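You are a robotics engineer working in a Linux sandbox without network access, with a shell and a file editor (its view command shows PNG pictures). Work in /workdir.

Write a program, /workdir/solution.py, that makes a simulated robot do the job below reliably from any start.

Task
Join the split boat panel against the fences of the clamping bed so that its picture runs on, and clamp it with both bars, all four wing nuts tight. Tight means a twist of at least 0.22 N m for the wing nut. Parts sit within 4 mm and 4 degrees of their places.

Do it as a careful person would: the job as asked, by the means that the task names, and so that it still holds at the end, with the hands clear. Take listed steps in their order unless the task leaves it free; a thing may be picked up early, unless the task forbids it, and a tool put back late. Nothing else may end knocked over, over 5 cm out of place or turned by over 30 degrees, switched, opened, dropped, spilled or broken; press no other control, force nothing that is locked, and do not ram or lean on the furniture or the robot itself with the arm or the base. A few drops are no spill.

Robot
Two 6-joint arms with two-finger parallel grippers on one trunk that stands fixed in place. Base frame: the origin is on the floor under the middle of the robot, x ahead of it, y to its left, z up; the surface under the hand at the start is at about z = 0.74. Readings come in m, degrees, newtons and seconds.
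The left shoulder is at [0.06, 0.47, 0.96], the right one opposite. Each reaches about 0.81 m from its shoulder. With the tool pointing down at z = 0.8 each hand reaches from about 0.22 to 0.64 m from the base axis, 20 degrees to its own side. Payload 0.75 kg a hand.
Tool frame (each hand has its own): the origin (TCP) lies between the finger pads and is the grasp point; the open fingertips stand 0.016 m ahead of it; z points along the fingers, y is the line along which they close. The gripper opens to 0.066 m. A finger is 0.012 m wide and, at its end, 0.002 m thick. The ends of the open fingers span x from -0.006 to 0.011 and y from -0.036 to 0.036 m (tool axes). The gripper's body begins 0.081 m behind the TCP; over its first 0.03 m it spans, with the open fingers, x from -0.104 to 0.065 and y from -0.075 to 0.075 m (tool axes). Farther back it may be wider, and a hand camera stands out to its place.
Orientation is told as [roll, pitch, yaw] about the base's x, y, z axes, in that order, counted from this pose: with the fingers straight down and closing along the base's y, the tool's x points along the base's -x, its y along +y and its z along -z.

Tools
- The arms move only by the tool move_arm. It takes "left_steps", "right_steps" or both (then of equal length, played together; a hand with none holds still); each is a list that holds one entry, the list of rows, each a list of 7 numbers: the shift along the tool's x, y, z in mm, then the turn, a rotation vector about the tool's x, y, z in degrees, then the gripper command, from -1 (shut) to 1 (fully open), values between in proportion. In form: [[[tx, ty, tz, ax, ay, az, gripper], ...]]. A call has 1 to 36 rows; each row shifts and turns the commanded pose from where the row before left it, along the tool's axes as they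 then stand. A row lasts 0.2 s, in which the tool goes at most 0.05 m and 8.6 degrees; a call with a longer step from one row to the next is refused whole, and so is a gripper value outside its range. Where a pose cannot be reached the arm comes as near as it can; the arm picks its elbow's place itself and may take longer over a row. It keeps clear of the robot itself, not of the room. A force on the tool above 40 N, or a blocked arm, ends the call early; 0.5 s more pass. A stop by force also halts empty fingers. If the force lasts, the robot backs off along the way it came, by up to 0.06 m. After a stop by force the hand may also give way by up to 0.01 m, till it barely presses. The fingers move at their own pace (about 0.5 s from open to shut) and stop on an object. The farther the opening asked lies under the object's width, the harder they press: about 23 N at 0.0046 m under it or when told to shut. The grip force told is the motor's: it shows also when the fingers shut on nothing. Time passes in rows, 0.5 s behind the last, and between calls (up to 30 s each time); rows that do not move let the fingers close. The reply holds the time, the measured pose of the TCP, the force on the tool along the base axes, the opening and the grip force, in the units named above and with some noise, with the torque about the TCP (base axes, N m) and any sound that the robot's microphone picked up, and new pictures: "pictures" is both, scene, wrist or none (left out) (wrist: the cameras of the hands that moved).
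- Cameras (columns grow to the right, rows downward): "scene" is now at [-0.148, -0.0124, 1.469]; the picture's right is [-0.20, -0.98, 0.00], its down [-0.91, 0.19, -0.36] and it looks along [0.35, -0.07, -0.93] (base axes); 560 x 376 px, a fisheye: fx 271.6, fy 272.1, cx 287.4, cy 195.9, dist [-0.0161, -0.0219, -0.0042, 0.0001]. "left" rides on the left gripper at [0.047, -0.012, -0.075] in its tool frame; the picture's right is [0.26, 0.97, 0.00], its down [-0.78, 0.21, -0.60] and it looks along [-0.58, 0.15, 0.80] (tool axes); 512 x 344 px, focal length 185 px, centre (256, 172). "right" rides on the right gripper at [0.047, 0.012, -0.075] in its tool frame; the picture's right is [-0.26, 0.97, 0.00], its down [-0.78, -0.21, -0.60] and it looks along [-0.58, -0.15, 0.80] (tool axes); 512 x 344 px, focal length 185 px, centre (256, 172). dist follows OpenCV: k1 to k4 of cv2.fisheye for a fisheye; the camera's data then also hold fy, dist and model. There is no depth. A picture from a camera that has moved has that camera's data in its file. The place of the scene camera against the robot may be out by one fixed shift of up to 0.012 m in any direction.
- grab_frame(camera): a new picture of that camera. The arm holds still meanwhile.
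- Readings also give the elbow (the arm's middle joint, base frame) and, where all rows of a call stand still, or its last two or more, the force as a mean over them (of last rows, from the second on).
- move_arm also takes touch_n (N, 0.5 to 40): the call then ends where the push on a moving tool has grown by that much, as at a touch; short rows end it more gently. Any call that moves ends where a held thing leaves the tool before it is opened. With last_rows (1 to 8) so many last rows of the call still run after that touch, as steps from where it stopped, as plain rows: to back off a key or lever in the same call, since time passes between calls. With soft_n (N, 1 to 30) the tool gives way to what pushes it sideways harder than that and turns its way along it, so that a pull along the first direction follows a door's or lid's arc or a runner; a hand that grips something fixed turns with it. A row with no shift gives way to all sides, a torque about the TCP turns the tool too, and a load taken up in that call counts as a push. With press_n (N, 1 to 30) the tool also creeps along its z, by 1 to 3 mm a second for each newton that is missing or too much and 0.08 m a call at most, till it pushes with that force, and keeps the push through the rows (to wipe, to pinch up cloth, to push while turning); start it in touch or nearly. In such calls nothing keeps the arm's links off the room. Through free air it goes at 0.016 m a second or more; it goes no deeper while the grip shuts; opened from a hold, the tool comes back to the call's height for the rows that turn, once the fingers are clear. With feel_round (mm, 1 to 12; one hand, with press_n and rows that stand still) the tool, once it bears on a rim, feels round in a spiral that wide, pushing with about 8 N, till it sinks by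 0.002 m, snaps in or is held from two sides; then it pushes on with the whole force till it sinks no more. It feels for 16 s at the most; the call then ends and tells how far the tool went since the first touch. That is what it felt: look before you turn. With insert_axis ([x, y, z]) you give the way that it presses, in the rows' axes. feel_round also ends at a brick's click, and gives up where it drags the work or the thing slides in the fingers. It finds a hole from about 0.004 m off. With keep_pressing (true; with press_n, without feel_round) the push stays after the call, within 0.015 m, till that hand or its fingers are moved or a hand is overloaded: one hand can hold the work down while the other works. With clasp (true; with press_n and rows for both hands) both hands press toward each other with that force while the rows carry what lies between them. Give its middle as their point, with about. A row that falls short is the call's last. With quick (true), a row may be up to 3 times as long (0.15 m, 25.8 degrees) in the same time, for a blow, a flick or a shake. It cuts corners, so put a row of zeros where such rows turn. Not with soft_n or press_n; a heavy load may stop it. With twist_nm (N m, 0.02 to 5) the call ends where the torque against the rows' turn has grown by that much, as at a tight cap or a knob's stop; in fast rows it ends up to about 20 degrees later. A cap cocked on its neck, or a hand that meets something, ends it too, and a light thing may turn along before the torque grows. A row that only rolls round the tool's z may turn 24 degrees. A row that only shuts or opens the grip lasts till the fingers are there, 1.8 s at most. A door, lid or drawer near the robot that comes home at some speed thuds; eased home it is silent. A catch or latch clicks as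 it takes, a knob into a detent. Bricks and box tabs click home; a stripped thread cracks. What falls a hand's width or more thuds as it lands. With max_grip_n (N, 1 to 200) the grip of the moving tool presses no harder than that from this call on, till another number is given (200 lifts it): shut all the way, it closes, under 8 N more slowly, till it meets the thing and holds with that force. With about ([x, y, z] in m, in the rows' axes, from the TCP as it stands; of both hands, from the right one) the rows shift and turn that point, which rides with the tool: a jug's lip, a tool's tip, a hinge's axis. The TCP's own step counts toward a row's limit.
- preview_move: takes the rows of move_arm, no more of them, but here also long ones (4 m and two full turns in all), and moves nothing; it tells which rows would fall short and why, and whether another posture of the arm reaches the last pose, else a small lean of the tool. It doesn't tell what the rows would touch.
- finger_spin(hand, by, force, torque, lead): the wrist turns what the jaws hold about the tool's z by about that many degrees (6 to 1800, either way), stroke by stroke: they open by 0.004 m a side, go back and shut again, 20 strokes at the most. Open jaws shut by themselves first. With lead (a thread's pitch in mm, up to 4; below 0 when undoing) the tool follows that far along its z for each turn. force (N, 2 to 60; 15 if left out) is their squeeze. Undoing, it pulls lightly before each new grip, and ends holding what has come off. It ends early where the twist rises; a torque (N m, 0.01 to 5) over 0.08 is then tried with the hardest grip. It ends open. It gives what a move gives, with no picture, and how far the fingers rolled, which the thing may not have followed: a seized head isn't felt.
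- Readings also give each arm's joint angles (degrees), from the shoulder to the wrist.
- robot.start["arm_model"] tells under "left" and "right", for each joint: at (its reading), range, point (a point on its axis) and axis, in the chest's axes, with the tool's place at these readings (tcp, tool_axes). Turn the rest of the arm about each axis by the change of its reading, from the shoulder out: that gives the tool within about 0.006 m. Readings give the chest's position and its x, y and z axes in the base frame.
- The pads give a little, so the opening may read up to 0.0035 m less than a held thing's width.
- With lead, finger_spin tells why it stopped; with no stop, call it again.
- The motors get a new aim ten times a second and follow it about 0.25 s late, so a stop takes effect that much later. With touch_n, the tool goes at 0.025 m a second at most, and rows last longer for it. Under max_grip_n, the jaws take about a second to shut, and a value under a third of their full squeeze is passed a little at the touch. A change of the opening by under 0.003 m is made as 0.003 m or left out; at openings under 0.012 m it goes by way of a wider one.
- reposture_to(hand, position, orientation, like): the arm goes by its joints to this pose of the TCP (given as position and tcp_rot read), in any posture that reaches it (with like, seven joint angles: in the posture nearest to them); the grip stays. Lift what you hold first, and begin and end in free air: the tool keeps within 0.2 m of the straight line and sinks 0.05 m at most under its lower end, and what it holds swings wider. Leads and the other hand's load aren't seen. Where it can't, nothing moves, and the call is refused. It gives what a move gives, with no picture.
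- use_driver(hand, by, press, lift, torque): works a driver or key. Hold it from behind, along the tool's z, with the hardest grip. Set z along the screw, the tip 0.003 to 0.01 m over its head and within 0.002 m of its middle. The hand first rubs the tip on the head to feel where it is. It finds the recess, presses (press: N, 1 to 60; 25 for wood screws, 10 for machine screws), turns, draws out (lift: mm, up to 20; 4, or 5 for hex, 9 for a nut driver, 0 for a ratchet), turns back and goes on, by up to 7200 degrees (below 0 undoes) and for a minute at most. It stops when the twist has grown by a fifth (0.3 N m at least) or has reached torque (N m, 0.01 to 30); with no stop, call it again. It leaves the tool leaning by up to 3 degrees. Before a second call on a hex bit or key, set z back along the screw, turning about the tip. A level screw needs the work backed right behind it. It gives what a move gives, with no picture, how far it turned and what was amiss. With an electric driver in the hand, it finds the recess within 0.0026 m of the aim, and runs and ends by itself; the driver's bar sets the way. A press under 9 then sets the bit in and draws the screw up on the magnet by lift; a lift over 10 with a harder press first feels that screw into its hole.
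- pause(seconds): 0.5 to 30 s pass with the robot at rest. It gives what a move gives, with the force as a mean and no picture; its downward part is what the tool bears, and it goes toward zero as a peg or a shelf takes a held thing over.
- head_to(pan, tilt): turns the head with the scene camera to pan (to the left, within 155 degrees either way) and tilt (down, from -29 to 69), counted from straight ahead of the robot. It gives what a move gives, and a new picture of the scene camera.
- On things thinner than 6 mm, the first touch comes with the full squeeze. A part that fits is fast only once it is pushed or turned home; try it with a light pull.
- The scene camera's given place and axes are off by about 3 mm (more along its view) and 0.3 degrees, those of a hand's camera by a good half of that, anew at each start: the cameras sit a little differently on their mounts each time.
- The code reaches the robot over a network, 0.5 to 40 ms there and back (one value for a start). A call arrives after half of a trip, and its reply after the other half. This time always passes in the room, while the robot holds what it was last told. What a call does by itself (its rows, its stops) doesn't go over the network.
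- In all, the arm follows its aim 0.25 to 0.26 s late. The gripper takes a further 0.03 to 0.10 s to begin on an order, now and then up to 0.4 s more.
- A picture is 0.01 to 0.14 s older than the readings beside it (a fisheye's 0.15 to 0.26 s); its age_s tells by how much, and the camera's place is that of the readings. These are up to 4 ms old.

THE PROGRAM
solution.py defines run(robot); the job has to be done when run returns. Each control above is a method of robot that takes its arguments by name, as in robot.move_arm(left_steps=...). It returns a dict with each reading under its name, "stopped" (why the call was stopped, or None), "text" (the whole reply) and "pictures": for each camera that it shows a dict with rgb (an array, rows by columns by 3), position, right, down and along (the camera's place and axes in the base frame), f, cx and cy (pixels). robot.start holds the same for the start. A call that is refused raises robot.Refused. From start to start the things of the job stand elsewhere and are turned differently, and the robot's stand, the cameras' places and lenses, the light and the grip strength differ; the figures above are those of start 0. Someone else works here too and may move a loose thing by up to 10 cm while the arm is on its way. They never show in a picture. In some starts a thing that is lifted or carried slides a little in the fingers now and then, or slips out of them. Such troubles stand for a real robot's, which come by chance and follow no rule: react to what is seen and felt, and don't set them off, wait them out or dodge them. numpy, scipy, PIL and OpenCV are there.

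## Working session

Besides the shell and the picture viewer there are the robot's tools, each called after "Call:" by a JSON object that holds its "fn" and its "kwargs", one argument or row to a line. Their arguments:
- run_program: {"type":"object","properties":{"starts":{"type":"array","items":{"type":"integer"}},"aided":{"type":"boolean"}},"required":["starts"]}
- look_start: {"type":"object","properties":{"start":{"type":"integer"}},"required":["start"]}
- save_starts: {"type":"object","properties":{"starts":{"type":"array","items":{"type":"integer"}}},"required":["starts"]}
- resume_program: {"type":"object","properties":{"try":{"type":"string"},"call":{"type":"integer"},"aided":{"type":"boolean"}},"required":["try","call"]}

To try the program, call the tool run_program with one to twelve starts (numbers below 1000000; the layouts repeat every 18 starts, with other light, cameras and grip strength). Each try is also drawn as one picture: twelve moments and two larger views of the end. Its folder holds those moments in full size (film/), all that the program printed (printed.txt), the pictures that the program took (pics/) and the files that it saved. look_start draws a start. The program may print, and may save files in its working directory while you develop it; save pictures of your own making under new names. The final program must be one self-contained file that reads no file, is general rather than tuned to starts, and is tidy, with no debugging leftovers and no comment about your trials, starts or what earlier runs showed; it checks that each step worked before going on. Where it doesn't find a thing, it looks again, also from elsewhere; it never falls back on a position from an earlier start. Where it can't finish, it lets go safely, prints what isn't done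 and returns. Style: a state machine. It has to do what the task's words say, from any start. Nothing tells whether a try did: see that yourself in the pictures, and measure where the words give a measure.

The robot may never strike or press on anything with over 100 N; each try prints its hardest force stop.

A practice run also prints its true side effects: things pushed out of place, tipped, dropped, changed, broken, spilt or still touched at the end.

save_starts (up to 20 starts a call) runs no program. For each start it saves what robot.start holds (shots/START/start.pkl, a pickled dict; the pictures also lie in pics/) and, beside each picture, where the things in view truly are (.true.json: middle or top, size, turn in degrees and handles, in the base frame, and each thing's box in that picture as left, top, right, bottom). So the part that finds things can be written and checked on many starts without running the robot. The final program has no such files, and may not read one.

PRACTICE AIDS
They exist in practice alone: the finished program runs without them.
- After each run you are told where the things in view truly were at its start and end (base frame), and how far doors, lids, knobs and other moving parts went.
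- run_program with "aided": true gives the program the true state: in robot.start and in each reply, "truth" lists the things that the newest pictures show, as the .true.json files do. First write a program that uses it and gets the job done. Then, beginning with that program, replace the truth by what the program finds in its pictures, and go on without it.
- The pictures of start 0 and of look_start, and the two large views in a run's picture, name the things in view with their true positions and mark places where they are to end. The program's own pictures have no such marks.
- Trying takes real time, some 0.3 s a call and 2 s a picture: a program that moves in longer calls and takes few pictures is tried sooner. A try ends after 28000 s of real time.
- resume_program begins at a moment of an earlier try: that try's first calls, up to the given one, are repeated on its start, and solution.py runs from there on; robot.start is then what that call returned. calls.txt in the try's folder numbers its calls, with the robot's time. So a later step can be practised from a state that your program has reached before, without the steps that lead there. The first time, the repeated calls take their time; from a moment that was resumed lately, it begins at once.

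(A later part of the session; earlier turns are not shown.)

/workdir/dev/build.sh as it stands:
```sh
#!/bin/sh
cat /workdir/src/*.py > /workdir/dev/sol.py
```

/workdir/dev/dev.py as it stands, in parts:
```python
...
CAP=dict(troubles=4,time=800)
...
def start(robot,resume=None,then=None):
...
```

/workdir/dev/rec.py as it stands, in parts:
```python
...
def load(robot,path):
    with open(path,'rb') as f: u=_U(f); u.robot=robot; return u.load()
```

```bash
cd /workdir; cat src/32_search.py src/34_find.py; cat dev/rec.py; ls runs/019_start41/*.ck
```

```text
class Chart:
    """A level plane as pictures show it from above, in cells laid out along a frame's x and y."""

    def __init__(self, views, plane, reach, cell):
        self.plane, self.cell = plane, cell
        self.spots = np.stack(np.meshgrid(*(np.arange(-r, r, cell) for r in reach), [0], indexing='ij'), -1)[:, :, 0]
        self.points = carry(plane, self.spots)
        self.tones = np.zeros(self.points.shape, np.float32)
        self.best = np.zeros(self.points.shape[:2])
        for view in views:
            sight = self.points - view.pose[:3, 3]
            pixels = view.project(self.points)
            worth = -sight[..., 2] / np.sum(sight ** 2, -1) * view.shows(pixels) * (sight @ view.pose[:3, 2] > 0.02)
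            better = worth > self.best
            self.best[better] = worth[better]
            self.tones[better] = view.tones(pixels)[better]

    def unlike(self, tones):
        """How little each cell looks like a colour, from 0 to 1."""
        doubt = TONE_DOUBT + np.linalg.norm(tones[..., 1:], axis=-1, keepdims=True) * np.array([0, 0.12, 0.15])
        distance = np.sum(((self.tones - tones) / doubt) ** 2, -1)
        return (distance / (distance + 4)).astype(np.float32)

    def correlate(self, model, reach, yaws):
        """Where the fine detail is most like that around the middle of a model: (score, pose)."""
        def detail(tones):
            mixed = np.float32(tones * (1, 4, 2))
            return mixed - cv2.GaussianBlur(mixed, (0, 0), 6)

        spots, seen = Chart([], ORIGIN, reach, self.cell).spots, detail(self.tones)
        drawings = [cv2.GaussianBlur(from_above([(model, turn(2, yaw))], spots)[1], (0, 0), 0.8) for yaw in yaws]
        scores = np.array([cv2.matchTemplate(seen, detail(tone(drawn)), cv2.TM_CCOEFF_NORMED) for drawn in drawings])
        k, i, j = np.unravel_index(scores.argmax(), scores.shape)
        return scores.max(), self.plane @ level(*(self.spots[i, j] - spots[0, 0]), yaws[k])

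    def match(self, model, stance, ground, yaws, count):
        """The best places of a model against the costs of what else may lie there: (score, pose)."""
        half = int(np.linalg.norm(carry(stance, model.corners)[:, :2], axis=1).max() / self.cell) + 1
        steps = np.arange(-half, half + 1) * self.cell
        below = np.stack(np.meshgrid(steps, steps, [-9.0], indexing='ij'), -1).reshape(-1, 3)
        _, colours, which = cast([(model, stance)], 9 * Z, unit(below))
        kinds, kind = np.unique(colours.round(), axis=0, return_inverse=True)
        kind = np.where(which < 0, -1, kind.ravel()).reshape(len(steps), -1)
        area = np.sum(kind >= 0)
        layers = [((kind == k).astype(np.float32) / area, np.where(self.best > 0, ground - self.unlike(tone(colour)), -0.4))
                  for k, colour in enumerate(kinds) if np.sum(kind == k) > 0.02 * area]
        scores = []
        for yaw in yaws:
            turning = cv2.getRotationMatrix2D((half, half), yaw / DEG, 1)
            scores.append(sum(cv2.filter2D(gain, -1, cv2.warpAffine(shape, turning, shape.shape))
                              for shape, gain in layers))
        scores, found = np.array(scores), []
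        for _ in range(count):
            k, i, j = np.unravel_index(scores.argmax(), scores.shape)
            found.append((scores[k, i, j], self.plane @ level(*self.spots[i, j], yaws[k])))
            near = np.linalg.norm(self.spots - self.spots[i, j], axis=-1) < 0.45 * half * self.cell
            scores[np.abs(wrap(yaws - yaws[k]))[:, None, None] < np.where(near, 40 * DEG, 0)] = -1
        return found


SEARCHED = (0.33, 0.6)      # how far from the bed's middle things are looked for
SCATTER = np.r_[np.eye(3), -np.eye(3)] * 12 * MM


def brassiness(tones):
    """How much tones look like brass, from 0 to 1."""
    bright, red, yellow = np.moveaxis(tones, -1, 0)
    glare = np.maximum(bright - 4.9, 0)
    return np.clip((yellow + 0.1 * glare - 0.08) / 0.12, 0, 1) * np.clip((red + 0.5 * glare + 0.02) / 0.06, 0, 1)


class Patch:
    """A small window of a picture, square to the line of sight to a point: where it shows brass."""
    CELL, HALF = 2 * MM, 18

    def __init__(self, view, point, others):
        self.eye = view.pose[:3, 3]
        sight = unit(point - self.eye)
        across = unit(np.cross(sight, view.pose[:3, 1]))
        self.axes = np.array([across, np.cross(sight, across)])
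        self.grid = np.stack(np.meshgrid(*[np.arange(-self.HALF, self.HALF + 1)] * 2, indexing='ij'), -1)
        points = point + self.grid @ self.axes * self.CELL
        pixels = view.project(points)
        depth, behind, _ = cast(others, self.eye, unit(points - self.eye).reshape(-1, 3))
        vague = (brassiness(tone(behind)) > 0.5) | (depth < np.linalg.norm(point - self.eye) - 25 * MM)
        self.shown = view.shows(pixels) & ~vague.reshape(pixels.shape[:2])
        self.brass = brassiness(view.tones(pixels)) * self.shown
        self.point = point

    def blob(self):
        """Keep the blob nearest the middle; the point of the window at its centre."""
        count, labels = cv2.connectedComponents(cv2.dilate(np.uint8(self.brass > 0.5), np.ones((2, 2), np.uint8)))
        nearness = np.bincount(labels.ravel(), (self.brass * np.exp(-np.sum(self.grid ** 2, -1) / 100)).ravel())
        self.brass = self.brass * (labels == 1 + nearness[1:].argmax()) if count > 1 else self.brass
        return self.point + np.tensordot(self.brass, self.grid) / (self.brass.sum() + 1e-6) @ self.axes * self.CELL

    def overlap(self, points):
        """For each cloud of points, the intersection over union of its outline with the brass."""
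        size = 2 * self.HALF + 1
        cells = np.clip(np.round((points - self.point) @ self.axes.T / self.CELL).astype(int) + self.HALF, 0, size - 1)
        drawn = np.zeros((len(points), size, size), bool)
        drawn[np.arange(len(points))[:, None], cells[..., 0], cells[..., 1]] = True
        both = np.tensordot(drawn, self.brass)
        return both / (np.sum(drawn & self.shown, (1, 2)) + self.brass.sum() - both + 1e-6)


@functools.cache
def nut_attitudes():
    """Attitudes of a nut about its middle, spread evenly, and a cloud of points inside it in each."""
    grid = np.stack(np.meshgrid(*(np.arange(a, b, 1.4 * MM) for a, b in zip(NUT.low, NUT.high))), -1).reshape(-1, 3)
    gaps = NUT.gap(grid)
    cloud = grid[(gaps < -0.6 * MM) & (gaps > -2 * MM)] - NUT_MIDDLE
    poses = [turn(2, yaw) @ turn(0, tilt * DEG) @ turn(2, spin * DEG)
             for tilt in range(0, 181, 18) for spin in range(0, 180, 18)
             for yaw in np.linspace(0, 2 * np.pi, 1 + int(20 * np.sin(tilt * DEG)), endpoint=False)]
    return np.array(poses), np.array([carry(pose, cloud) for pose in poses], np.float32)


def facing_views(views, points, most=3):
    """The nearest pictures that show most of these points, newest first among equals."""
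    def shown(view):
        ahead = (points - view.pose[:3, 3]) @ view.pose[:3, 2] > 0.02
        return np.mean(view.shows(view.project(points)) & ahead)

    worth = [shown(view) ** 3 / np.linalg.norm(view.pose[:3, 3] - points.mean(0)) for view in views]
    return [views[k] for k in np.argsort(worth)[::-1][:most] if worth[k] > 0.4]


def from_above(placed, points):
    """The height and the colour of what lies topmost at each point; the table where nothing does."""
    depth, colours, _ = cast(placed, 50 * Z, unit(points.reshape(-1, 3) - 50 * Z))
    heights = 50 + unit(points.reshape(-1, 3) - 50 * Z)[:, 2] * depth
    return np.maximum(heights, -BOARD_DROP * MM).reshape(points.shape[:-1]), colours.reshape(points.shape)


def unrest(model, pose, others):
    """How far a thing at that pose would float in the air or stick in the others."""
    points = np.r_[model.skin, model.skin * 0.2 + (model.low + model.high) * 0.4]
    return abs(clearance(carry(pose, points), [*others, (TABLE, ORIGIN)]))


def nut_spots(views, others):
    """Points at which the pictures show a blob of brass, the most likely first."""
    spots = []
    for view in views:
        chart = Chart([view], shift(z=6 * MM), SEARCHED, 2.5 * MM)
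        brass = np.float32(brassiness(chart.tones) * (chart.best > 0))
        score = cv2.GaussianBlur(brass, (0, 0), 3.5) - cv2.blur(brass, (31, 31))
        peaks = (score == cv2.dilate(score, np.ones((13, 13), np.uint8))) & (score > 0.15)
        for point, worth in zip(chart.points[peaks], score[peaks] * chart.best[peaks]):
            _, behind, _ = cast(others, view.pose[:3, 3], unit(point - view.pose[:3, 3] + SCATTER))
            if brassiness(tone(behind)).mean() < 0.3 and SURROUNDS.gap(point + 20 * MM * Z) > -10 * MM:
                spots.append((worth, point))
    found = []
    for _, point in sorted(spots, key=lambda spot: -spot[0]):
        if all(np.linalg.norm(point - other) > 25 * MM for other in found):
            found.append(point)
    return found


def fit_nut(views, point, others):
    """The best fit of a nut that lies near a point, whatever its attitude; None if no picture shows it."""
    views = facing_views(views, point + SCATTER)
    if not views:
        return None
    for _ in range(2):
        patches = [Patch(view, point, others) for view in views]
        matrix = np.diag([0.01, 0.01, 0.05])
        target = matrix @ np.r_[point[:2], from_above(others, point)[0] + 10 * MM]
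        for patch in patches:
            middle = patch.blob()
            across = patch.axes.T @ patch.axes * min(1, patch.brass.sum() / 60)
            matrix, target = matrix + across, target + across @ middle
        point = np.linalg.solve(matrix, target)
    attitudes, clouds = nut_attitudes()
    scores = np.mean([patch.overlap(clouds + np.float32(point)) for patch in patches], 0)
    fits = []
    while len(fits) < 5 and scores.max() > 0.25:
        k = scores.argmax()
        scores[np.sum(attitudes[:, :3, :3] * attitudes[k, :3, :3], (1, 2)) > 2.7] = 0
        fit = fit_pose(views, NUT, shift(*point) @ attitudes[k] @ shift(*-NUT_MIDDLE),
                       belief(4, 14), others, (1.4, 1, 1))
        cloud = carry(fit.pose, clouds[0] + NUT_MIDDLE)
        likeness = np.mean([patch.overlap(cloud[None]) for patch in patches])
        fit.worth = fit.share + likeness - unrest(NUT, fit.pose, others) / (30 * MM)
        fits.append(fit)
    return max(fits, key=lambda fit: fit.worth, default=None)


def rested(model, place, stance, others):
    """The poses in which a long thing would come to rest if it were let down at a level place."""
    corners = carry(stance, model.corners)
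    spots = np.c_[every(*np.linspace(corners.min(0), corners.max(0), 9).T[:2]).T, np.zeros(81)]
    heights = from_above(others, carry(place, spots))[0]
    planes = [linprog((0, middle, 1), -(spots + Z), -heights, bounds=(None, None)).x for middle in (-6 * MM, 6 * MM)]
    return [place @ shift(z=height - place[2, 3]) @ turn(1, -np.arctan(along)) @ turn(0, np.arctan(across))
            @ shift(z=-corners[:, 2].min()) @ stance for along, across, height in np.unique(np.round(planes, 3), axis=0)]


def fit_long(views, model, others, faces):
    """Fits of a piece or a bar where it may lie, rolled about its length by one of these angles."""
    chart = Chart(views, shift(z=17 * MM), SEARCHED, 3 * MM)
    colours = BOARD_GREY, TABLE_WOOD, TABLE_GREEN, from_above(others, chart.points)[1]
    ground = np.min([chart.unlike(tone(np.float32(colour))) for colour in colours], 0).clip(0, 0.8)
    ground[SURROUNDS.gap(chart.points) < -20 * MM] = 0
    yaws = np.arange(0, 180 if model is BAR else 360, 6) * DEG
    fits = []
    for stance in turn(0, np.array(faces) * DEG):
        for likeness, place in chart.match(model, stance, ground, yaws, 5):
            for guess in rested(model, place, stance, others) if likeness > -0.05 else ():
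                near = facing_views(views, carry(guess, model.skin[::20]), 4)
                if near:
                    fit = fit_pose(near, model, guess, belief(8, (8, 3, 5)), others, (3, 2, 1, 1))
                    fit.worth = fit.share + likeness - unrest(model, fit.pose, others) / (30 * MM)
                    fits.append(fit)
    return fits
"dev-only: records everything that passes between the program and the robot"
import pickle, cv2, numpy as np, sys, contextlib, traceback, time
class Rec:
    def __init__(s,robot):
        s._r=robot; s.start=robot.start; s.Refused=robot.Refused; s.log=[]; s.tag=''; s.n=0; s.t=0; s.truth={}
    def __getattr__(s,name):
        f=getattr(s._r,name)
        def g(**kw):
            r=f(**kw); s.n+=1; s.log.append((s.n,name,kw,{k:v for k,v in r.items() if k not in('pictures','text')}))
            if r.get('truth') and r.get('pictures'):
                t=r['truth']; t=t['things'] if isinstance(t,dict) else t
                for n in {x['name'] for x in t}: s.truth[n]=[x for x in t if x['name']==n]
            odd=[l for l in r.get('text','').split('\n') if l and not l.startswith(('left','right','chest','head p','time_s','pictures','taken'))]
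            if odd or r.get('stopped'): print('   #',s.n,r.get('stopped'),odd)
            if 'time_s' in r: s.t=r['time_s']
            return r
        return g
@contextlib.contextmanager
def recorded(robot):
    r=Rec(robot); r.extra={}; old=sys.stdout; sys.stdout=open('out.txt','w',buffering=1); t=time.time()
    try: yield r
    except Exception: traceback.print_exc(file=sys.stdout)
    finally:
        print('real',round(time.time()-t),'cpu',round(time.process_time()))
        sys.stdout=old; pickle.dump((None,r.log,r.extra),open('log.pkl','wb'))
def things(rep,name):
    t=rep['truth']; t=t['things'] if isinstance(t,dict) else t
    return [x for x in t if x['name']==name]
def precal(c,run):
    "dev shortcut: reuse the calibration of an earlier run of the same start"
    k=pickle.load(open('/workdir/runs/%s/log.pkl'%run,'rb'))[2]; c.set_base(k['base'])
    for a,(o,m) in zip(c.arms,k['arms']): a.offsets,a.mount=o,m
import copyreg, io
class _P(pickle.Pickler):
    def persistent_id(s,o):
        import sol
        if isinstance(o,Rec): return 'robot'
        for k,m in models().items():
            if o is m: return k
def models():
    import sol
    return dict(NUT=sol.NUT,BAR=sol.BAR,BENCH=sol.BENCH,SURROUNDS=sol.SURROUNDS,**{n:m for n,(m,_) in sol.PIECES.items()})
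class _U(pickle.Unpickler):
    def persistent_load(s,k): return s.robot if k=='robot' else models()[k]
def save(o,robot,name):
    with open(name+'.ck','wb') as f: _P(f).dump(o)
def load(robot,path):
    with open(path,'rb') as f: u=_U(f); u.robot=robot; return u.load()
runs/019_start41/c115.ck
runs/019_start41/c124.ck
runs/019_start41/c134.ck
runs/019_start41/c148.ck
runs/019_start41/c157.ck
runs/019_start41/c171.ck
runs/019_start41/c186.ck
runs/019_start41/c195.ck
runs/019_start41/c205.ck
runs/019_start41/c209.ck
runs/019_start41/c236.ck
runs/019_start41/c239.ck
runs/019_start41/c244.ck
runs/019_start41/c271.ck
runs/019_start41/c274.ck
runs/019_start41/c279.ck
runs/019_start41/c281.ck
runs/019_start41/c285.ck
runs/019_start41/c287.ck
runs/019_start41/c292.ck
runs/019_start41/c299.ck
runs/019_start41/c303.ck
runs/019_start41/c305.ck
runs/019_start41/c311.ck
runs/019_start41/c315.ck
runs/019_start41/c328.ck
runs/019_start41/c332.ck
runs/019_start41/c60.ck
runs/019_start41/c75.ck
runs/019_start41/c84.ck
runs/019_start41/c99.ck
```

```bash
cd /workdir; sh dev/build.sh; cat > solution.py <<'E'
import sys; sys.path.insert(0,'/workdir/dev')
import dev
def then(job):
    for p in job.pieces: p.checks=4
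    job.run(job.choose)
def run(robot):
    dev.CAP.update(troubles=2,time=330)
    if robot.start['time_s']>0: dev.start(robot,resume=('019_start41',274),then=then)
    else: dev.start(robot)
E
```

```text
(no output)
```

Call:
{"fn": "resume_program", "kwargs": {
  "try": "019_start41",
  "call": 274,
  "aided": true
}}

```text
start 41: the program ran to its end; ended at 727 s after 154 calls; force stops 0; side effects: clamp nut4 is still touched; picture: runs/021_start41/film.png
truly, at the start (base frame, m): sun piece middle [0.528, -0.433, 0.762], turned -90.0 degrees; red sail piece middle [0.528, 0.066, 0.762], turned -90.0 degrees; white sail piece middle [0.528, -0.35, 0.762], turned -90.0 degrees; sprig piece middle [0.528, 0.152, 0.762], turned -90.0 degrees; clamping bar middle [0.368, 0.015, 0.762], turned -90.0 degrees; clamping bar middle [0.368, -0.305, 0.762], turned -90.0 degrees; wing nut middle [0.592, 0.239, 0.761], turned -5.0 degrees; wing nut middle [0.393, 0.198, 0.761], turned 128.0 degrees; wing nut middle [0.44, -0.506, 0.761], turned -177.0 degrees; clamping bed middle [0.523, -0.145, 0.786], turned -90.0 degrees; clamp work board middle [0.493, -0.145, 0.749], turned -90.0 degrees; blue work t-shirt middle [0.532, 0.402, 0.784], its own corners (two of the hem, then the upper outer ends) [[0.626, 0.41, 0.744], [0.522, 0.383, 0.742], [0.613, 0.531, 0.752], [0.601, 0.343, 0.741]], the middle of its top edge [0.422, 0.434, 0.744], 12% lying open
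truly, at the end (base frame, m): sun piece middle [0.546, -0.084, 0.782], turned -93.0 degrees; red sail piece middle [0.544, -0.121, 0.782], turned -93.0 degrees; white sail piece middle [0.542, -0.164, 0.782], turned -93.0 degrees; sprig piece middle [0.541, -0.203, 0.782], turned -93.0 degrees; clamping bar middle [0.488, -0.142, 0.802], turned 87.0 degrees; clamping bar middle [0.599, -0.145, 0.802], turned 88.0 degrees; wing nut middle [0.373, -0.135, 0.764], turned -110.0 degrees; wing nut middle [0.603, -0.03, 0.831], turned 83.0 degrees; wing nut middle [0.582, -0.03, 0.854], turned 14.0 degrees; clamping bed middle [0.543, -0.143, 0.786], turned -92.0 degrees; clamp work board middle [0.513, -0.141, 0.749], turned -92.0 degrees; clamp leaflet middle [0.774, -0.136, 0.873], turned -90.0 degrees; blue work t-shirt middle [0.532, 0.402, 0.784], its own corners (two of the hem, then the upper outer ends) [[0.626, 0.41, 0.744], [0.522, 0.383, 0.742], [0.613, 0.531, 0.752], [0.601, 0.343, 0.741]], the middle of its top edge [0.422, 0.434, 0.744], 12% lying open; folded work t-shirt middle [0.513, 0.746, 0.769], turned -89.0 degrees; folded work t-shirt middle [0.53, 0.751, 0.749], turned -91.0 degrees
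```

```bash
cd /workdir; cut -c1-230 runs/021_start41/out.txt
```

```text
 274     0 plan wing nut (68.9,396.1,8.5|-8.3/87.6) 13.7 l w42 17>46 (-150.0,0.0,3.8|0.0/24.0) ; r w18 29>29 (55.0,115.0,69.0|-135.0/0.0)
 274     0 plan wing nut (-138.6,336.1,9.8|-55.1/92.8) inf 
 280   460 identify win(69.3,395.3,7.8|-5.3/90.5)
 280   460 plan wing nut (69.3,395.3,7.8|-5.3/90.5) 17.3 l w42 0>0 (0.0,330.0,9.3|-30.0/90.0) ; l w42 40>25 (-80.0,195.0,3.8|60.0/24.0) ; r w18 29>29 (55.0,115.0,69.0|45.0/0.0)
 280   460 plan wing nut (-138.6,336.1,9.8|-55.1/92.8) inf 
 280   460 plan wing nut (69.3,395.3,7.8|-5.3/90.5) 17.3 l w42 0>0 (0.0,330.0,9.3|-30.0/90.0) ; l w42 40>25 (-80.0,195.0,3.8|60.0/24.0) ; r w18 29>29 (55.0,115.0,69.0|45.0/0.0)
 282   468   track wing nut (68.9,395.4,8.9|-5.1/89.9) s0.88 n108  TRUE (68,383,9|-5/90) (-130,342,9|128/90) (-84,-362,9|-177/90)
 284   470     settle [-0.26 -0.25 -1.4 ] 0.2
 286   472     settle [-0.08  0.56 -2.76] 0.1
 290   476   register [ 0.38  0.   -0.06 -0.07  0.16  0.22] s0.81 n272
 290   476   grip change [ 0.11 -0.43 -0.14 -0.21  0.02  0.82] s0.91 n122 w 40.8 (1.8,331.1,43.8|-30.5/90.2)  TRUE (-5,320,43|-30/90) (-130,342,9|128/90) (-84,-362,9|-177/90)
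 292   478     settle [ 1.18 -0.96  1.72] 0.6
 293   479     settle [-0.24 -1.14  0.61] 0.3
 294   481   let go (0.5,328.5,9.9|-29.9/89.9)
 296   483 plan wing nut (0.5,328.5,9.3|-30.0/90.0) 12.6 l w42 40>25 (-80.0,195.0,3.8|60.0/24.0) ; r w18 29>29 (55.0,115.0,69.0|45.0/0.0)
 296   483 plan wing nut (-138.6,336.1,9.8|-55.1/92.8) inf 
 300   489 identify win(-0.7,328.6,8.2|-29.0/90.7)
 300   489 plan wing nut (-0.7,328.6,8.2|-29.0/90.7) 12.9 l w42 20>46 (-150.0,0.0,3.8|0.0/24.0) ; r w18 29>29 (55.0,115.0,69.0|-135.0/0.0)
 300   489 plan wing nut (-138.6,336.1,9.8|-55.1/92.8) inf 
 300   489 plan wing nut (-0.7,328.6,8.2|-29.0/90.7) 12.9 l w42 20>46 (-150.0,0.0,3.8|0.0/24.0) ; r w18 29>29 (55.0,115.0,69.0|-135.0/0.0)
 302   497   track wing nut (0.0,328.1,8.3|-29.8/90.0) s0.90 n115  TRUE (-7,317,9|-30/90) (-130,342,9|128/90) (-84,-362,9|-177/90)
 303   499     settle [-0.06 -0.39 -0.51] 0.2
 305   501     settle [1.11 0.11 1.12] 0.1
 309   508   register [ 0.62  0.08  0.6  -0.14  0.02 -0.04] s0.72 n221
 309   508   grip change [-0.17 -0.3  -1.19 -0.32  1.14 -0.11] s0.81 n110 w 40.9 (-151.5,1.6,37.5|-0.7/23.1)  TRUE (-152,-4,48|-1/25) (-130,342,9|128/90) (-84,-362,9|-177/90)
 310   509     settle [2.23 0.96 0.56] 0.4
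 312   511     settle [-0.61 -0.56 -0.85] 0.2
 313   513   let go (-150.4,-0.7,4.1|-0.1/23.9)
 315   514 plan wing nut (-138.6,336.1,9.8|-55.1/92.8) inf 
 319   523 identify win(-139.9,335.5,8.6|-51.5/91.0)
 319   523 plan wing nut (-139.9,335.5,8.6|-51.5/91.0) 13.0 l w42 21>46 (-150.0,195.0,3.8|-90.0/24.0) ; r w18 29>29 (55.0,115.0,69.0|-135.0/0.0)
 319   523 plan wing nut (-139.9,335.5,8.6|-51.5/91.0) 13.0 l w42 21>46 (-150.0,195.0,3.8|-90.0/24.0) ; r w18 29>29 (55.0,115.0,69.0|-135.0/0.0)
 321   529   track wing nut (-139.8,335.1,8.8|-51.1/91.2) s0.90 n121  TRUE (-151,1,12|3/0) (-130,342,9|128/90) (-84,-362,9|-177/90)
 323   531     settle [ 0.51 -0.64 -1.4 ] 0.1
 325   533     settle [-0.9   0.47 -0.63] 0.3
 329   540   register [-0.25  0.22  1.44 -0.15 -0.25  0.13] s0.74 n350
 329   540   grip change [ 0.81 -0.31 -1.05  0.27  2.   -0.23] s0.86 n114 w 40.8 (-147.9,195.7,37.6|-89.7/22.0)  TRUE (-151,1,12|3/0) (-144,195,49|91/23) (-84,-362,9|-177/90)
 330   541     settle [ 0.57 -0.13  0.35] 0.4
 332   543     settle [ 0.32  0.12 -1.03] 0.1
 333   544   let go (-149.9,193.7,3.8|-90.2/24.0)
 335   546 plan wing nut (-149.9,193.7,0.0|-90.0/0.0) 6.1 r w18 29>29 (55.0,115.0,69.0|-135.0/0.0)
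 339   553 identify win(-151.7,192.6,-0.8|90.1/2.1)
 339   553 plan wing nut (-151.7,192.6,-0.8|90.1/2.1) 6.0 r w18 28>29 (55.0,115.0,69.0|45.0/0.0)
 339   553 plan wing nut (-151.7,192.6,-0.8|90.1/2.1) 6.0 r w18 28>29 (55.0,115.0,69.0|45.0/0.0)
 342   564   track wing nut (-152.9,192.7,0.8|90.0/2.0) s0.86 n126  TRUE (-151,1,12|3/0) (-152,193,12|90/0) (-84,-362,9|-177/90)
 343   566     settle [0.05 0.5  0.67] 0.3
 344   567     settle [0.66 0.49 0.17] 0.2
 348   572   register [-1.24 -0.23 -0.12  0.18  0.1  -0.04] s0.72 n292
 348   572   grip change [-0.76  0.24 -1.55  0.52  2.12  0.55] s0.80 n104 w 17.2 (51.8,116.7,89.0|45.2/2.2)  TRUE (-151,1,12|3/0) (51,115,99|46/2) (-84,-362,9|-177/90)
 351   575     settle [ 0.5  -0.87 -0.81] 0.5
 352   575   register [ 0.28 -0.43 -0.67  0.05 -0.03  0.02] s0.71 n237
 352   575   grip change [-0.29  0.25  0.08  0.38 -1.93 -0.18] s0.81 n106 w 17.2 (55.2,114.0,74.6|45.1/2.2)  TRUE (-151,1,12|3/0) (55,113,85|45/1) (-84,-362,9|-177/90)
 356   579     aimed [ 0.16 -0.54 -0.09]
 357   581     dip from [ 55.78 115.53  76.03] asked 63.0 got [ 54.73 114.31  69.59] F [ 3.3  1.7 10.3] w 17.2
   # 358 stopped in row 15 (right hand): the held thing left the tool; the commanded pose is now the measured one ['stopped in row 15 (right hand): the held thing left the tool; the commanded pose is now the measured one']
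Trouble: the wing nut is stuck.
 358   585 recover s0.81 n106
 359   586 plan wing nut (-150.4,-0.7,0.0|0.0/0.0) 6.0 r w18 29>29 (55.0,115.0,69.0|-135.0/0.0)
 359   586 plan wing nut (-83.0,-374.5,10.9|-176.5/97.3) 12.7 r w42 27>46 (-80.0,-330.0,3.8|-120.0/24.0) ; r w18 29>29 (55.0,115.0,69.0|45.0/0.0)
 359   586 plan wing nut (100.9,-384.7,9.3|-147.5/82.8) inf 
 363   596 identify win(-153.8,0.9,0.5|3.0/0.5)
 363   596 plan wing nut (-153.8,0.9,0.5|3.0/0.5) 6.3 r w18 30>29 (55.0,115.0,69.0|45.0/0.0)
 363   596 plan wing nut (-153.8,0.9,0.5|3.0/0.5) 6.3 r w18 30>29 (55.0,115.0,69.0|45.0/0.0)
 365   604   track wing nut (-153.0,1.0,1.8|3.0/0.4) s0.91 n119  TRUE (-150,2,12|3/0) (54,116,79|11/0) (-80,-362,9|-176/90)
 366   606     settle [ 0.55 -0.92 -0.01] 0.2
 367   607     settle [ 0.41 -0.03  0.35] 0.3
 372   619   register [-3.72  0.05 -0.85  0.3   0.11  0.29] s0.72 n284
 372   619   grip change [-0.45  0.22 -0.72  0.13 -0.98  0.25] s0.77 n103 w 17.2 (54.5,118.0,90.4|45.9/1.1)  TRUE (54,118,100|46/1) (54,116,79|11/0) (-80,-362,9|-176/90)
 375   622     settle [-0.41  5.74  9.26] 1.3
 376   622   register [ 0.56  0.03 -0.32  0.06 -0.09  0.11] s0.76 n298
 376   622   grip change [ 0.31  0.17 -0.04 -0.12 -2.97 -0.36] s0.80 n103 w 17.2 (54.6,120.7,84.8|45.3/1.8)  TRUE (54,120,95|45/1) (54,115,79|7/0) (-80,-363,9|-176/90)
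 380   627     aimed [-4.31 -0.07  1.94]
 381   629     dip from [ 54.93 119.55  83.76] asked 63.0 got [ 55.32 119.49  83.71] F [-22.5  -6.2  20.7] w 17.2
 383   640     guide asked (55.3,119.5,81.7|-14.7/4.8) got (59.7,94.6,49.9|13.4/8.2) F [-21.2 -17.6   0.6] tw -0.03
 384   641     dip from [59.7  94.63 49.86] asked 56.9 got [65.   92.38 55.87] F [2.4 3.  1. ] w 16.6
Trouble: the right arm cannot go that way.
 384   641 recover s0.80 n103
 386   647     settle [ 1.1  -0.68 -0.19] 0.2
 387   648     settle [0.35 0.41 0.37] 0.5
 388   649   let go (-149.8,0.1,0.7|-89.8/0.2)
 390   652 plan wing nut (-83.0,-374.5,10.9|-176.5/97.3) 12.7 r w42 27>46 (-80.0,-330.0,3.8|-120.0/24.0) ; r w18 29>29 (55.0,115.0,69.0|60.0/0.0)
 390   652 plan wing nut (100.9,-384.7,9.3|-147.5/82.8) inf 
 394   660 identify win(-74.6,-368.8,8.8|-179.0/89.9)
 394   660 plan wing nut (-74.6,-368.8,8.8|-179.0/89.9) 12.3 r w42 29>35 (-80.0,-330.0,3.8|-120.0/24.0) ; r w18 29>29 (55.0,115.0,69.0|60.0/0.0)
 394   660 plan wing nut (100.9,-384.7,9.3|-147.5/82.8) inf 
 394   660 plan wing nut (-74.6,-368.8,8.8|-179.0/89.9) 12.3 r w42 29>35 (-80.0,-330.0,3.8|-120.0/24.0) ; r w18 29>29 (55.0,115.0,69.0|60.0/0.0)
 396   669   track wing nut (-74.4,-368.3,9.7|-178.1/90.3) s0.82 n107  TRUE (-170,8,12|-110/0) (91,-396,9|26/90) (60,113,79|82/0) (-98,-357,9|-179/90)
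 397   671     settle [-0.33  1.08 -0.26] 0.1
 398   672     settle [0.55 0.22 1.15] 0.3
 402   679   register [13.06  0.96 -2.51 -0.02 -0.95 -1.45] s0.72 n102
 402   679   grip change [ 0.28  0.34 -1.27  0.34  1.13  0.66] s0.90 n121 w 40.8 (-88.1,-334.2,36.5|-118.2/21.3)  TRUE (-170,8,12|-110/0) (60,113,79|82/0) (-111,-329,42|-119/23)
 403   680     settle [0.85 0.53 1.62] 0.3
 405   682     settle [0.61 0.45 2.34] 0.2
 406   684   let go (-78.3,-330.1,8.9|-119.9/24.3)
 408   686 plan wing nut (-78.3,-330.1,0.0|-120.0/0.0) 6.3 r w18 40>40 (55.0,115.0,69.0|30.0/0.0)
 408   686 plan wing nut (100.9,-384.7,9.3|-147.5/82.8) inf 
 412   693 identify win(-76.9,-327.8,0.5|59.7/1.2)
 412   693 plan wing nut (-76.9,-327.8,0.5|59.7/1.2) 6.1 r w18 28>29 (55.0,115.0,69.0|-135.0/0.0)
 412   693 plan wing nut (100.9,-384.7,9.3|-147.5/82.8) inf 
 412   693 plan wing nut (-76.9,-327.8,0.5|59.7/1.2) 6.1 r w18 28>29 (55.0,115.0,69.0|-135.0/0.0)
 414   699   track wing nut (-76.8,-327.7,1.9|59.4/1.2) s0.94 n125  TRUE (-170,8,12|-110/0) (91,-396,9|26/90) (60,113,79|82/0) (-95,-328,12|-121/0)
 415   700     settle [1.16 0.88 0.5 ] 0.5
 416   702     settle [ 0.2   1.26 -0.27] 0.3
 420   711   register [-2.9  -0.89  2.09  0.24  0.53 -0.44] s0.16 n60
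 420   711   grip change [ 0.3   0.23 -1.24 -0.19 -0.09  0.29] s0.93 n134 w 17.2 (55.5,110.7,87.6|-135.1/1.2)  TRUE (-170,8,12|-110/0) (60,113,79|82/0) (37,108,100|44/1)
 423   714     settle [-0.67  0.12 -3.05] 0.3
 424   714   register [-1.9  -0.28 -0.   -0.07  0.3  -0.07] s0.12 n43
 424   714   grip change [ 0.04 -0.14 -0.37 -0.18  0.08 -0.06] s0.93 n135 w 17.2 (55.4,115.3,72.7|-134.9/0.3)  TRUE (-170,8,12|-110/0) (60,113,79|82/0) (36,113,85|45/1)
 424   714     aimed [ 0.11 -0.17  0.19]
 425   716     dip from [ 55.45 115.33  72.69] asked 63.0 got [ 55.88 114.82  72.93] F [2.2 1.6 2.7] w 17.2
 427   726     guide asked (55.9,114.8,70.9|164.9/0.5) got (58.1,113.9,79.4|-165.4/1.2) F [-16.6 -18.   -0.7] tw -0.01
 428   727     dip from [ 58.05 113.88  79.37] asked 86.4 got [ 58.98 115.91  90.2 ] F [ 8.2  6.3 -6. ] w 17.2
Trouble: the right arm cannot go that way.
 428   727 recover s0.93 n135
Traceback (most recent call last):
  File "/workdir/dev/rec.py", line 21, in recorded
    try: yield r
         ^^^^^^^
  File "/workdir/dev/dev.py", line 67, in start
    (then or (lambda j:j.run(j.choose)))(job)
    ~~~~~~~~~~~~~~~~~~~~~~~~~~~~~~~~~~~~^^^^^
  File "solution.py", line 5, in then
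    job.run(job.choose)
    ~~~~~~~^^^^^^^^^^^^
  File "/workdir/dev/sol.py", line 1821, in run
    state = state()
  File "/workdir/dev/dev.py", line 11, in g
    if before: before(s,*a,**k)
               ~~~~~~^^^^^^^^^^
  File "/workdir/dev/dev.py", line 47, in rec
    if LAST['troubles']>CAP['troubles']: raise RuntimeError('dev cap')
                                         ^^^^^^^^^^^^^^^^^^^^^^^^^^^^^
RuntimeError: dev cap
real 627 cpu 47
```

View /workdir/runs/021_start41/film.png

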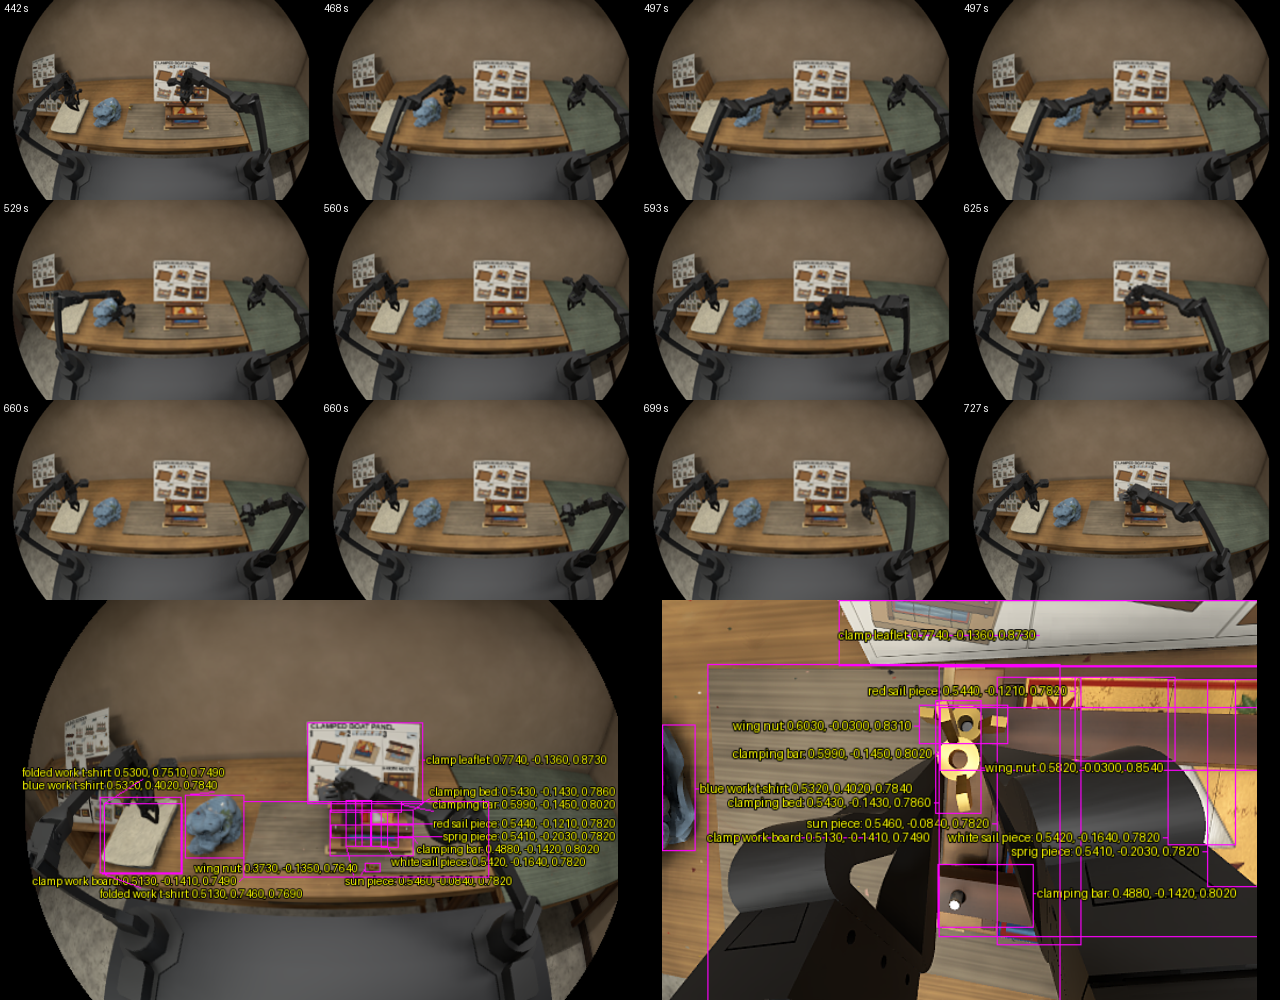

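```bash
cd /workdir/dev; cat > q1.py <<'E'
import pickle,sys,numpy as np
np.set_printoptions(precision=2,suppress=True,linewidth=200)
run,side,a,b=sys.argv[1],sys.argv[2],int(sys.argv[3]),int(sys.argv[4])
for n,name,kw,r in pickle.load(open('/workdir/runs/%s/log.pkl'%run,'rb'))[1]:
    if a<=n<=b and side+'_position' in r:
        rows=np.array(kw.get(side+'_steps',[[[0]*7]])[0])
        print(n,name,len(rows),rows[:,:6].sum(0),'g%.2f'%rows[-1,6],{k:v for k,v in kw.items() if 'steps' not in k},'|t',r['time_s'],np.array(r[side+'_position'])*1000,r[side+'_joint angles'],'F',r[side+'_contact_force'],'M',r[side+'_moment'],'w',r[side+'_width'],r[side+'_finger_force'],r.get('stopped'))
E
python3 q1.py 021_start41 right 350 360; grep -rl "left the tool" /workdir/runs/*/out.txt /workdir/runs/*/printed.txt 2>/dev/null; grep -h "left the tool" /workdir/runs/0[01]*/out.txt /workdir/runs/0[01]*/printed.txt | cut -c1-150 | head -20
```

```text
350 move_arm 2 [-7.81 -2.46  6.51  0.65 -1.26  0.01] g-1.00 {} |t 574.2 [575.9 -38.9 839.7] [38.8, 60.6, 0.0, 36.0, 4.4, 58.7, 167.8] F [-1.2, -0.5, 2.9] M [0.04, -0.11, -0.04] w 0.0172 33.1 None
351 move_arm 2 [ 13.4    3.41 -20.82  -1.06   2.05  -0.13] g-1.00 {} |t 575.2 [577.2 -41.9 838.5] [38.8, 60.6, 0.0, 36.1, 3.2, 58.8, 168.4] F [13.9, 10.1, -2.4] M [0.11, -0.05, -0.01] w 0.0172 32.8 None
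353 move_arm 2 [ 2.17 -1.12 -0.01  0.32  0.62  0.28] g-1.00 {} |t 576.3 [577.1 -39.8 839.1] [38.8, 60.6, 0.0, 36.1, 3.9, 58.4, 168.5] F [15.5, 13.0, -2.3] M [-0.24, 0.2, 0.02] w 0.0172 33.1 None
354 move_arm 2 [ 0.26  1.44 -0.01 -0.41  0.07 -0.25] g-1.00 {} |t 577.3 [578.3 -40.2 840.7] [38.8, 60.7, 0.0, 35.8, 3.4, 58.5, 168.5] F [13.3, 9.6, -1.8] M [-0.14, 0.21, 0.04] w 0.0172 32.9 None
355 move_arm 2 [ 0.18 -0.85 -0.    0.24  0.05 -0.07] g-1.00 {} |t 578.2 [577.8 -39.  840.6] [38.8, 60.7, 0.0, 35.7, 3.9, 58.4, 168.1] F [9.3, 8.0, -2.6] M [0.02, -0.1, 0.0] w 0.0172 32.9 None
356 move_arm 2 [-1.52  1.29 -0.01 -0.37 -0.43  0.34] g-1.00 {} |t 579.1 [577.8 -40.4 839.9] [38.8, 60.7, 0.0, 35.8, 3.4, 58.7, 168.5] F [4.2, 2.8, -4.0] M [0.18, -0.13, 0.0] w 0.0172 33.2 None
357 move_arm 6 [-22.13  -2.2   30.62   0.53  -3.13   0.16] g-1.00 {} |t 581.0 [576.8 -41.5 833.6] [38.8, 61.2, 0.0, 36.0, 3.3, 58.6, 168.6] F [3.3, 1.7, 10.3] M [-0.13, 0.32, 0.0] w 0.0172 33.8 None
358 move_arm 36 [   7.21   -0.32   -5.82    2.      0.39 -286.82] g-1.00 {} |t 584.9 [588.7 -49.4 838. ] [38.9, 62.2, 0.0, 33.1, -1.6, 59.9, 55.1] F [-4.3, -3.7, 0.2] M [0.08, -0.2, 0.02] w 0.0 24.5 stopped in row 15 (right hand): the held thing left the tool; the commanded pose is now the measured one
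359 move_arm 3 [ -0.92   3.12 -44.    -0.68  -0.55  -0.04] g-1.00 {} |t 586.1 [574.1 -60.6 861.8] [39.0, 54.4, 0.0, 43.8, -1.7, 57.8, 55.4] F [19.5, 16.2, -2.2] M [-0.08, 0.18, -0.01] w 0.0 24.6 None
360 move_arm 18 [162.96  35.46   0.44  -2.92  27.2  -94.19] g-1.00 {} |t 593.4 [ 390.1 -128.4  839.8] [45.6, 33.8, 0.0, 83.4, 0.9, 65.1, -33.5] F [-8.4, -8.6, 2.7] M [-0.11, 0.23, -0.06] w 0.0 24.8 None
/workdir/runs/013_start2/out.txt
/workdir/runs/019_start36/out.txt
/workdir/runs/021_start41/out.txt
felt nut [ 9.57  6.38 -6.03] roll -142 F [-0.3 -1.9  0.2] Mz 0.02 w 0.0 stopped in row 4 (right hand): the held thing left the tool; the commanded pos
   # 67 stopped in row 3 (right hand): the held thing left the tool; the commanded pose is now the measured one ['stopped in row 3 (right hand): the h
Trouble: the right arm was stopped: stopped in row 3 (right hand): the held thing left the tool; the commanded pose is now the measured one.
   # 68 stopped in row 1 (right hand): the held thing left the tool; the commanded pose is now the measured one ['stopped in row 1 (right hand): the h
   # 80 stopped in row 3 (right hand): the held thing left the tool; the commanded pose is now the measured one ['stopped in row 3 (right hand): the h
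Trouble: the right arm was stopped: stopped in row 3 (right hand): the held thing left the tool; the commanded pose is now the measured one.
```

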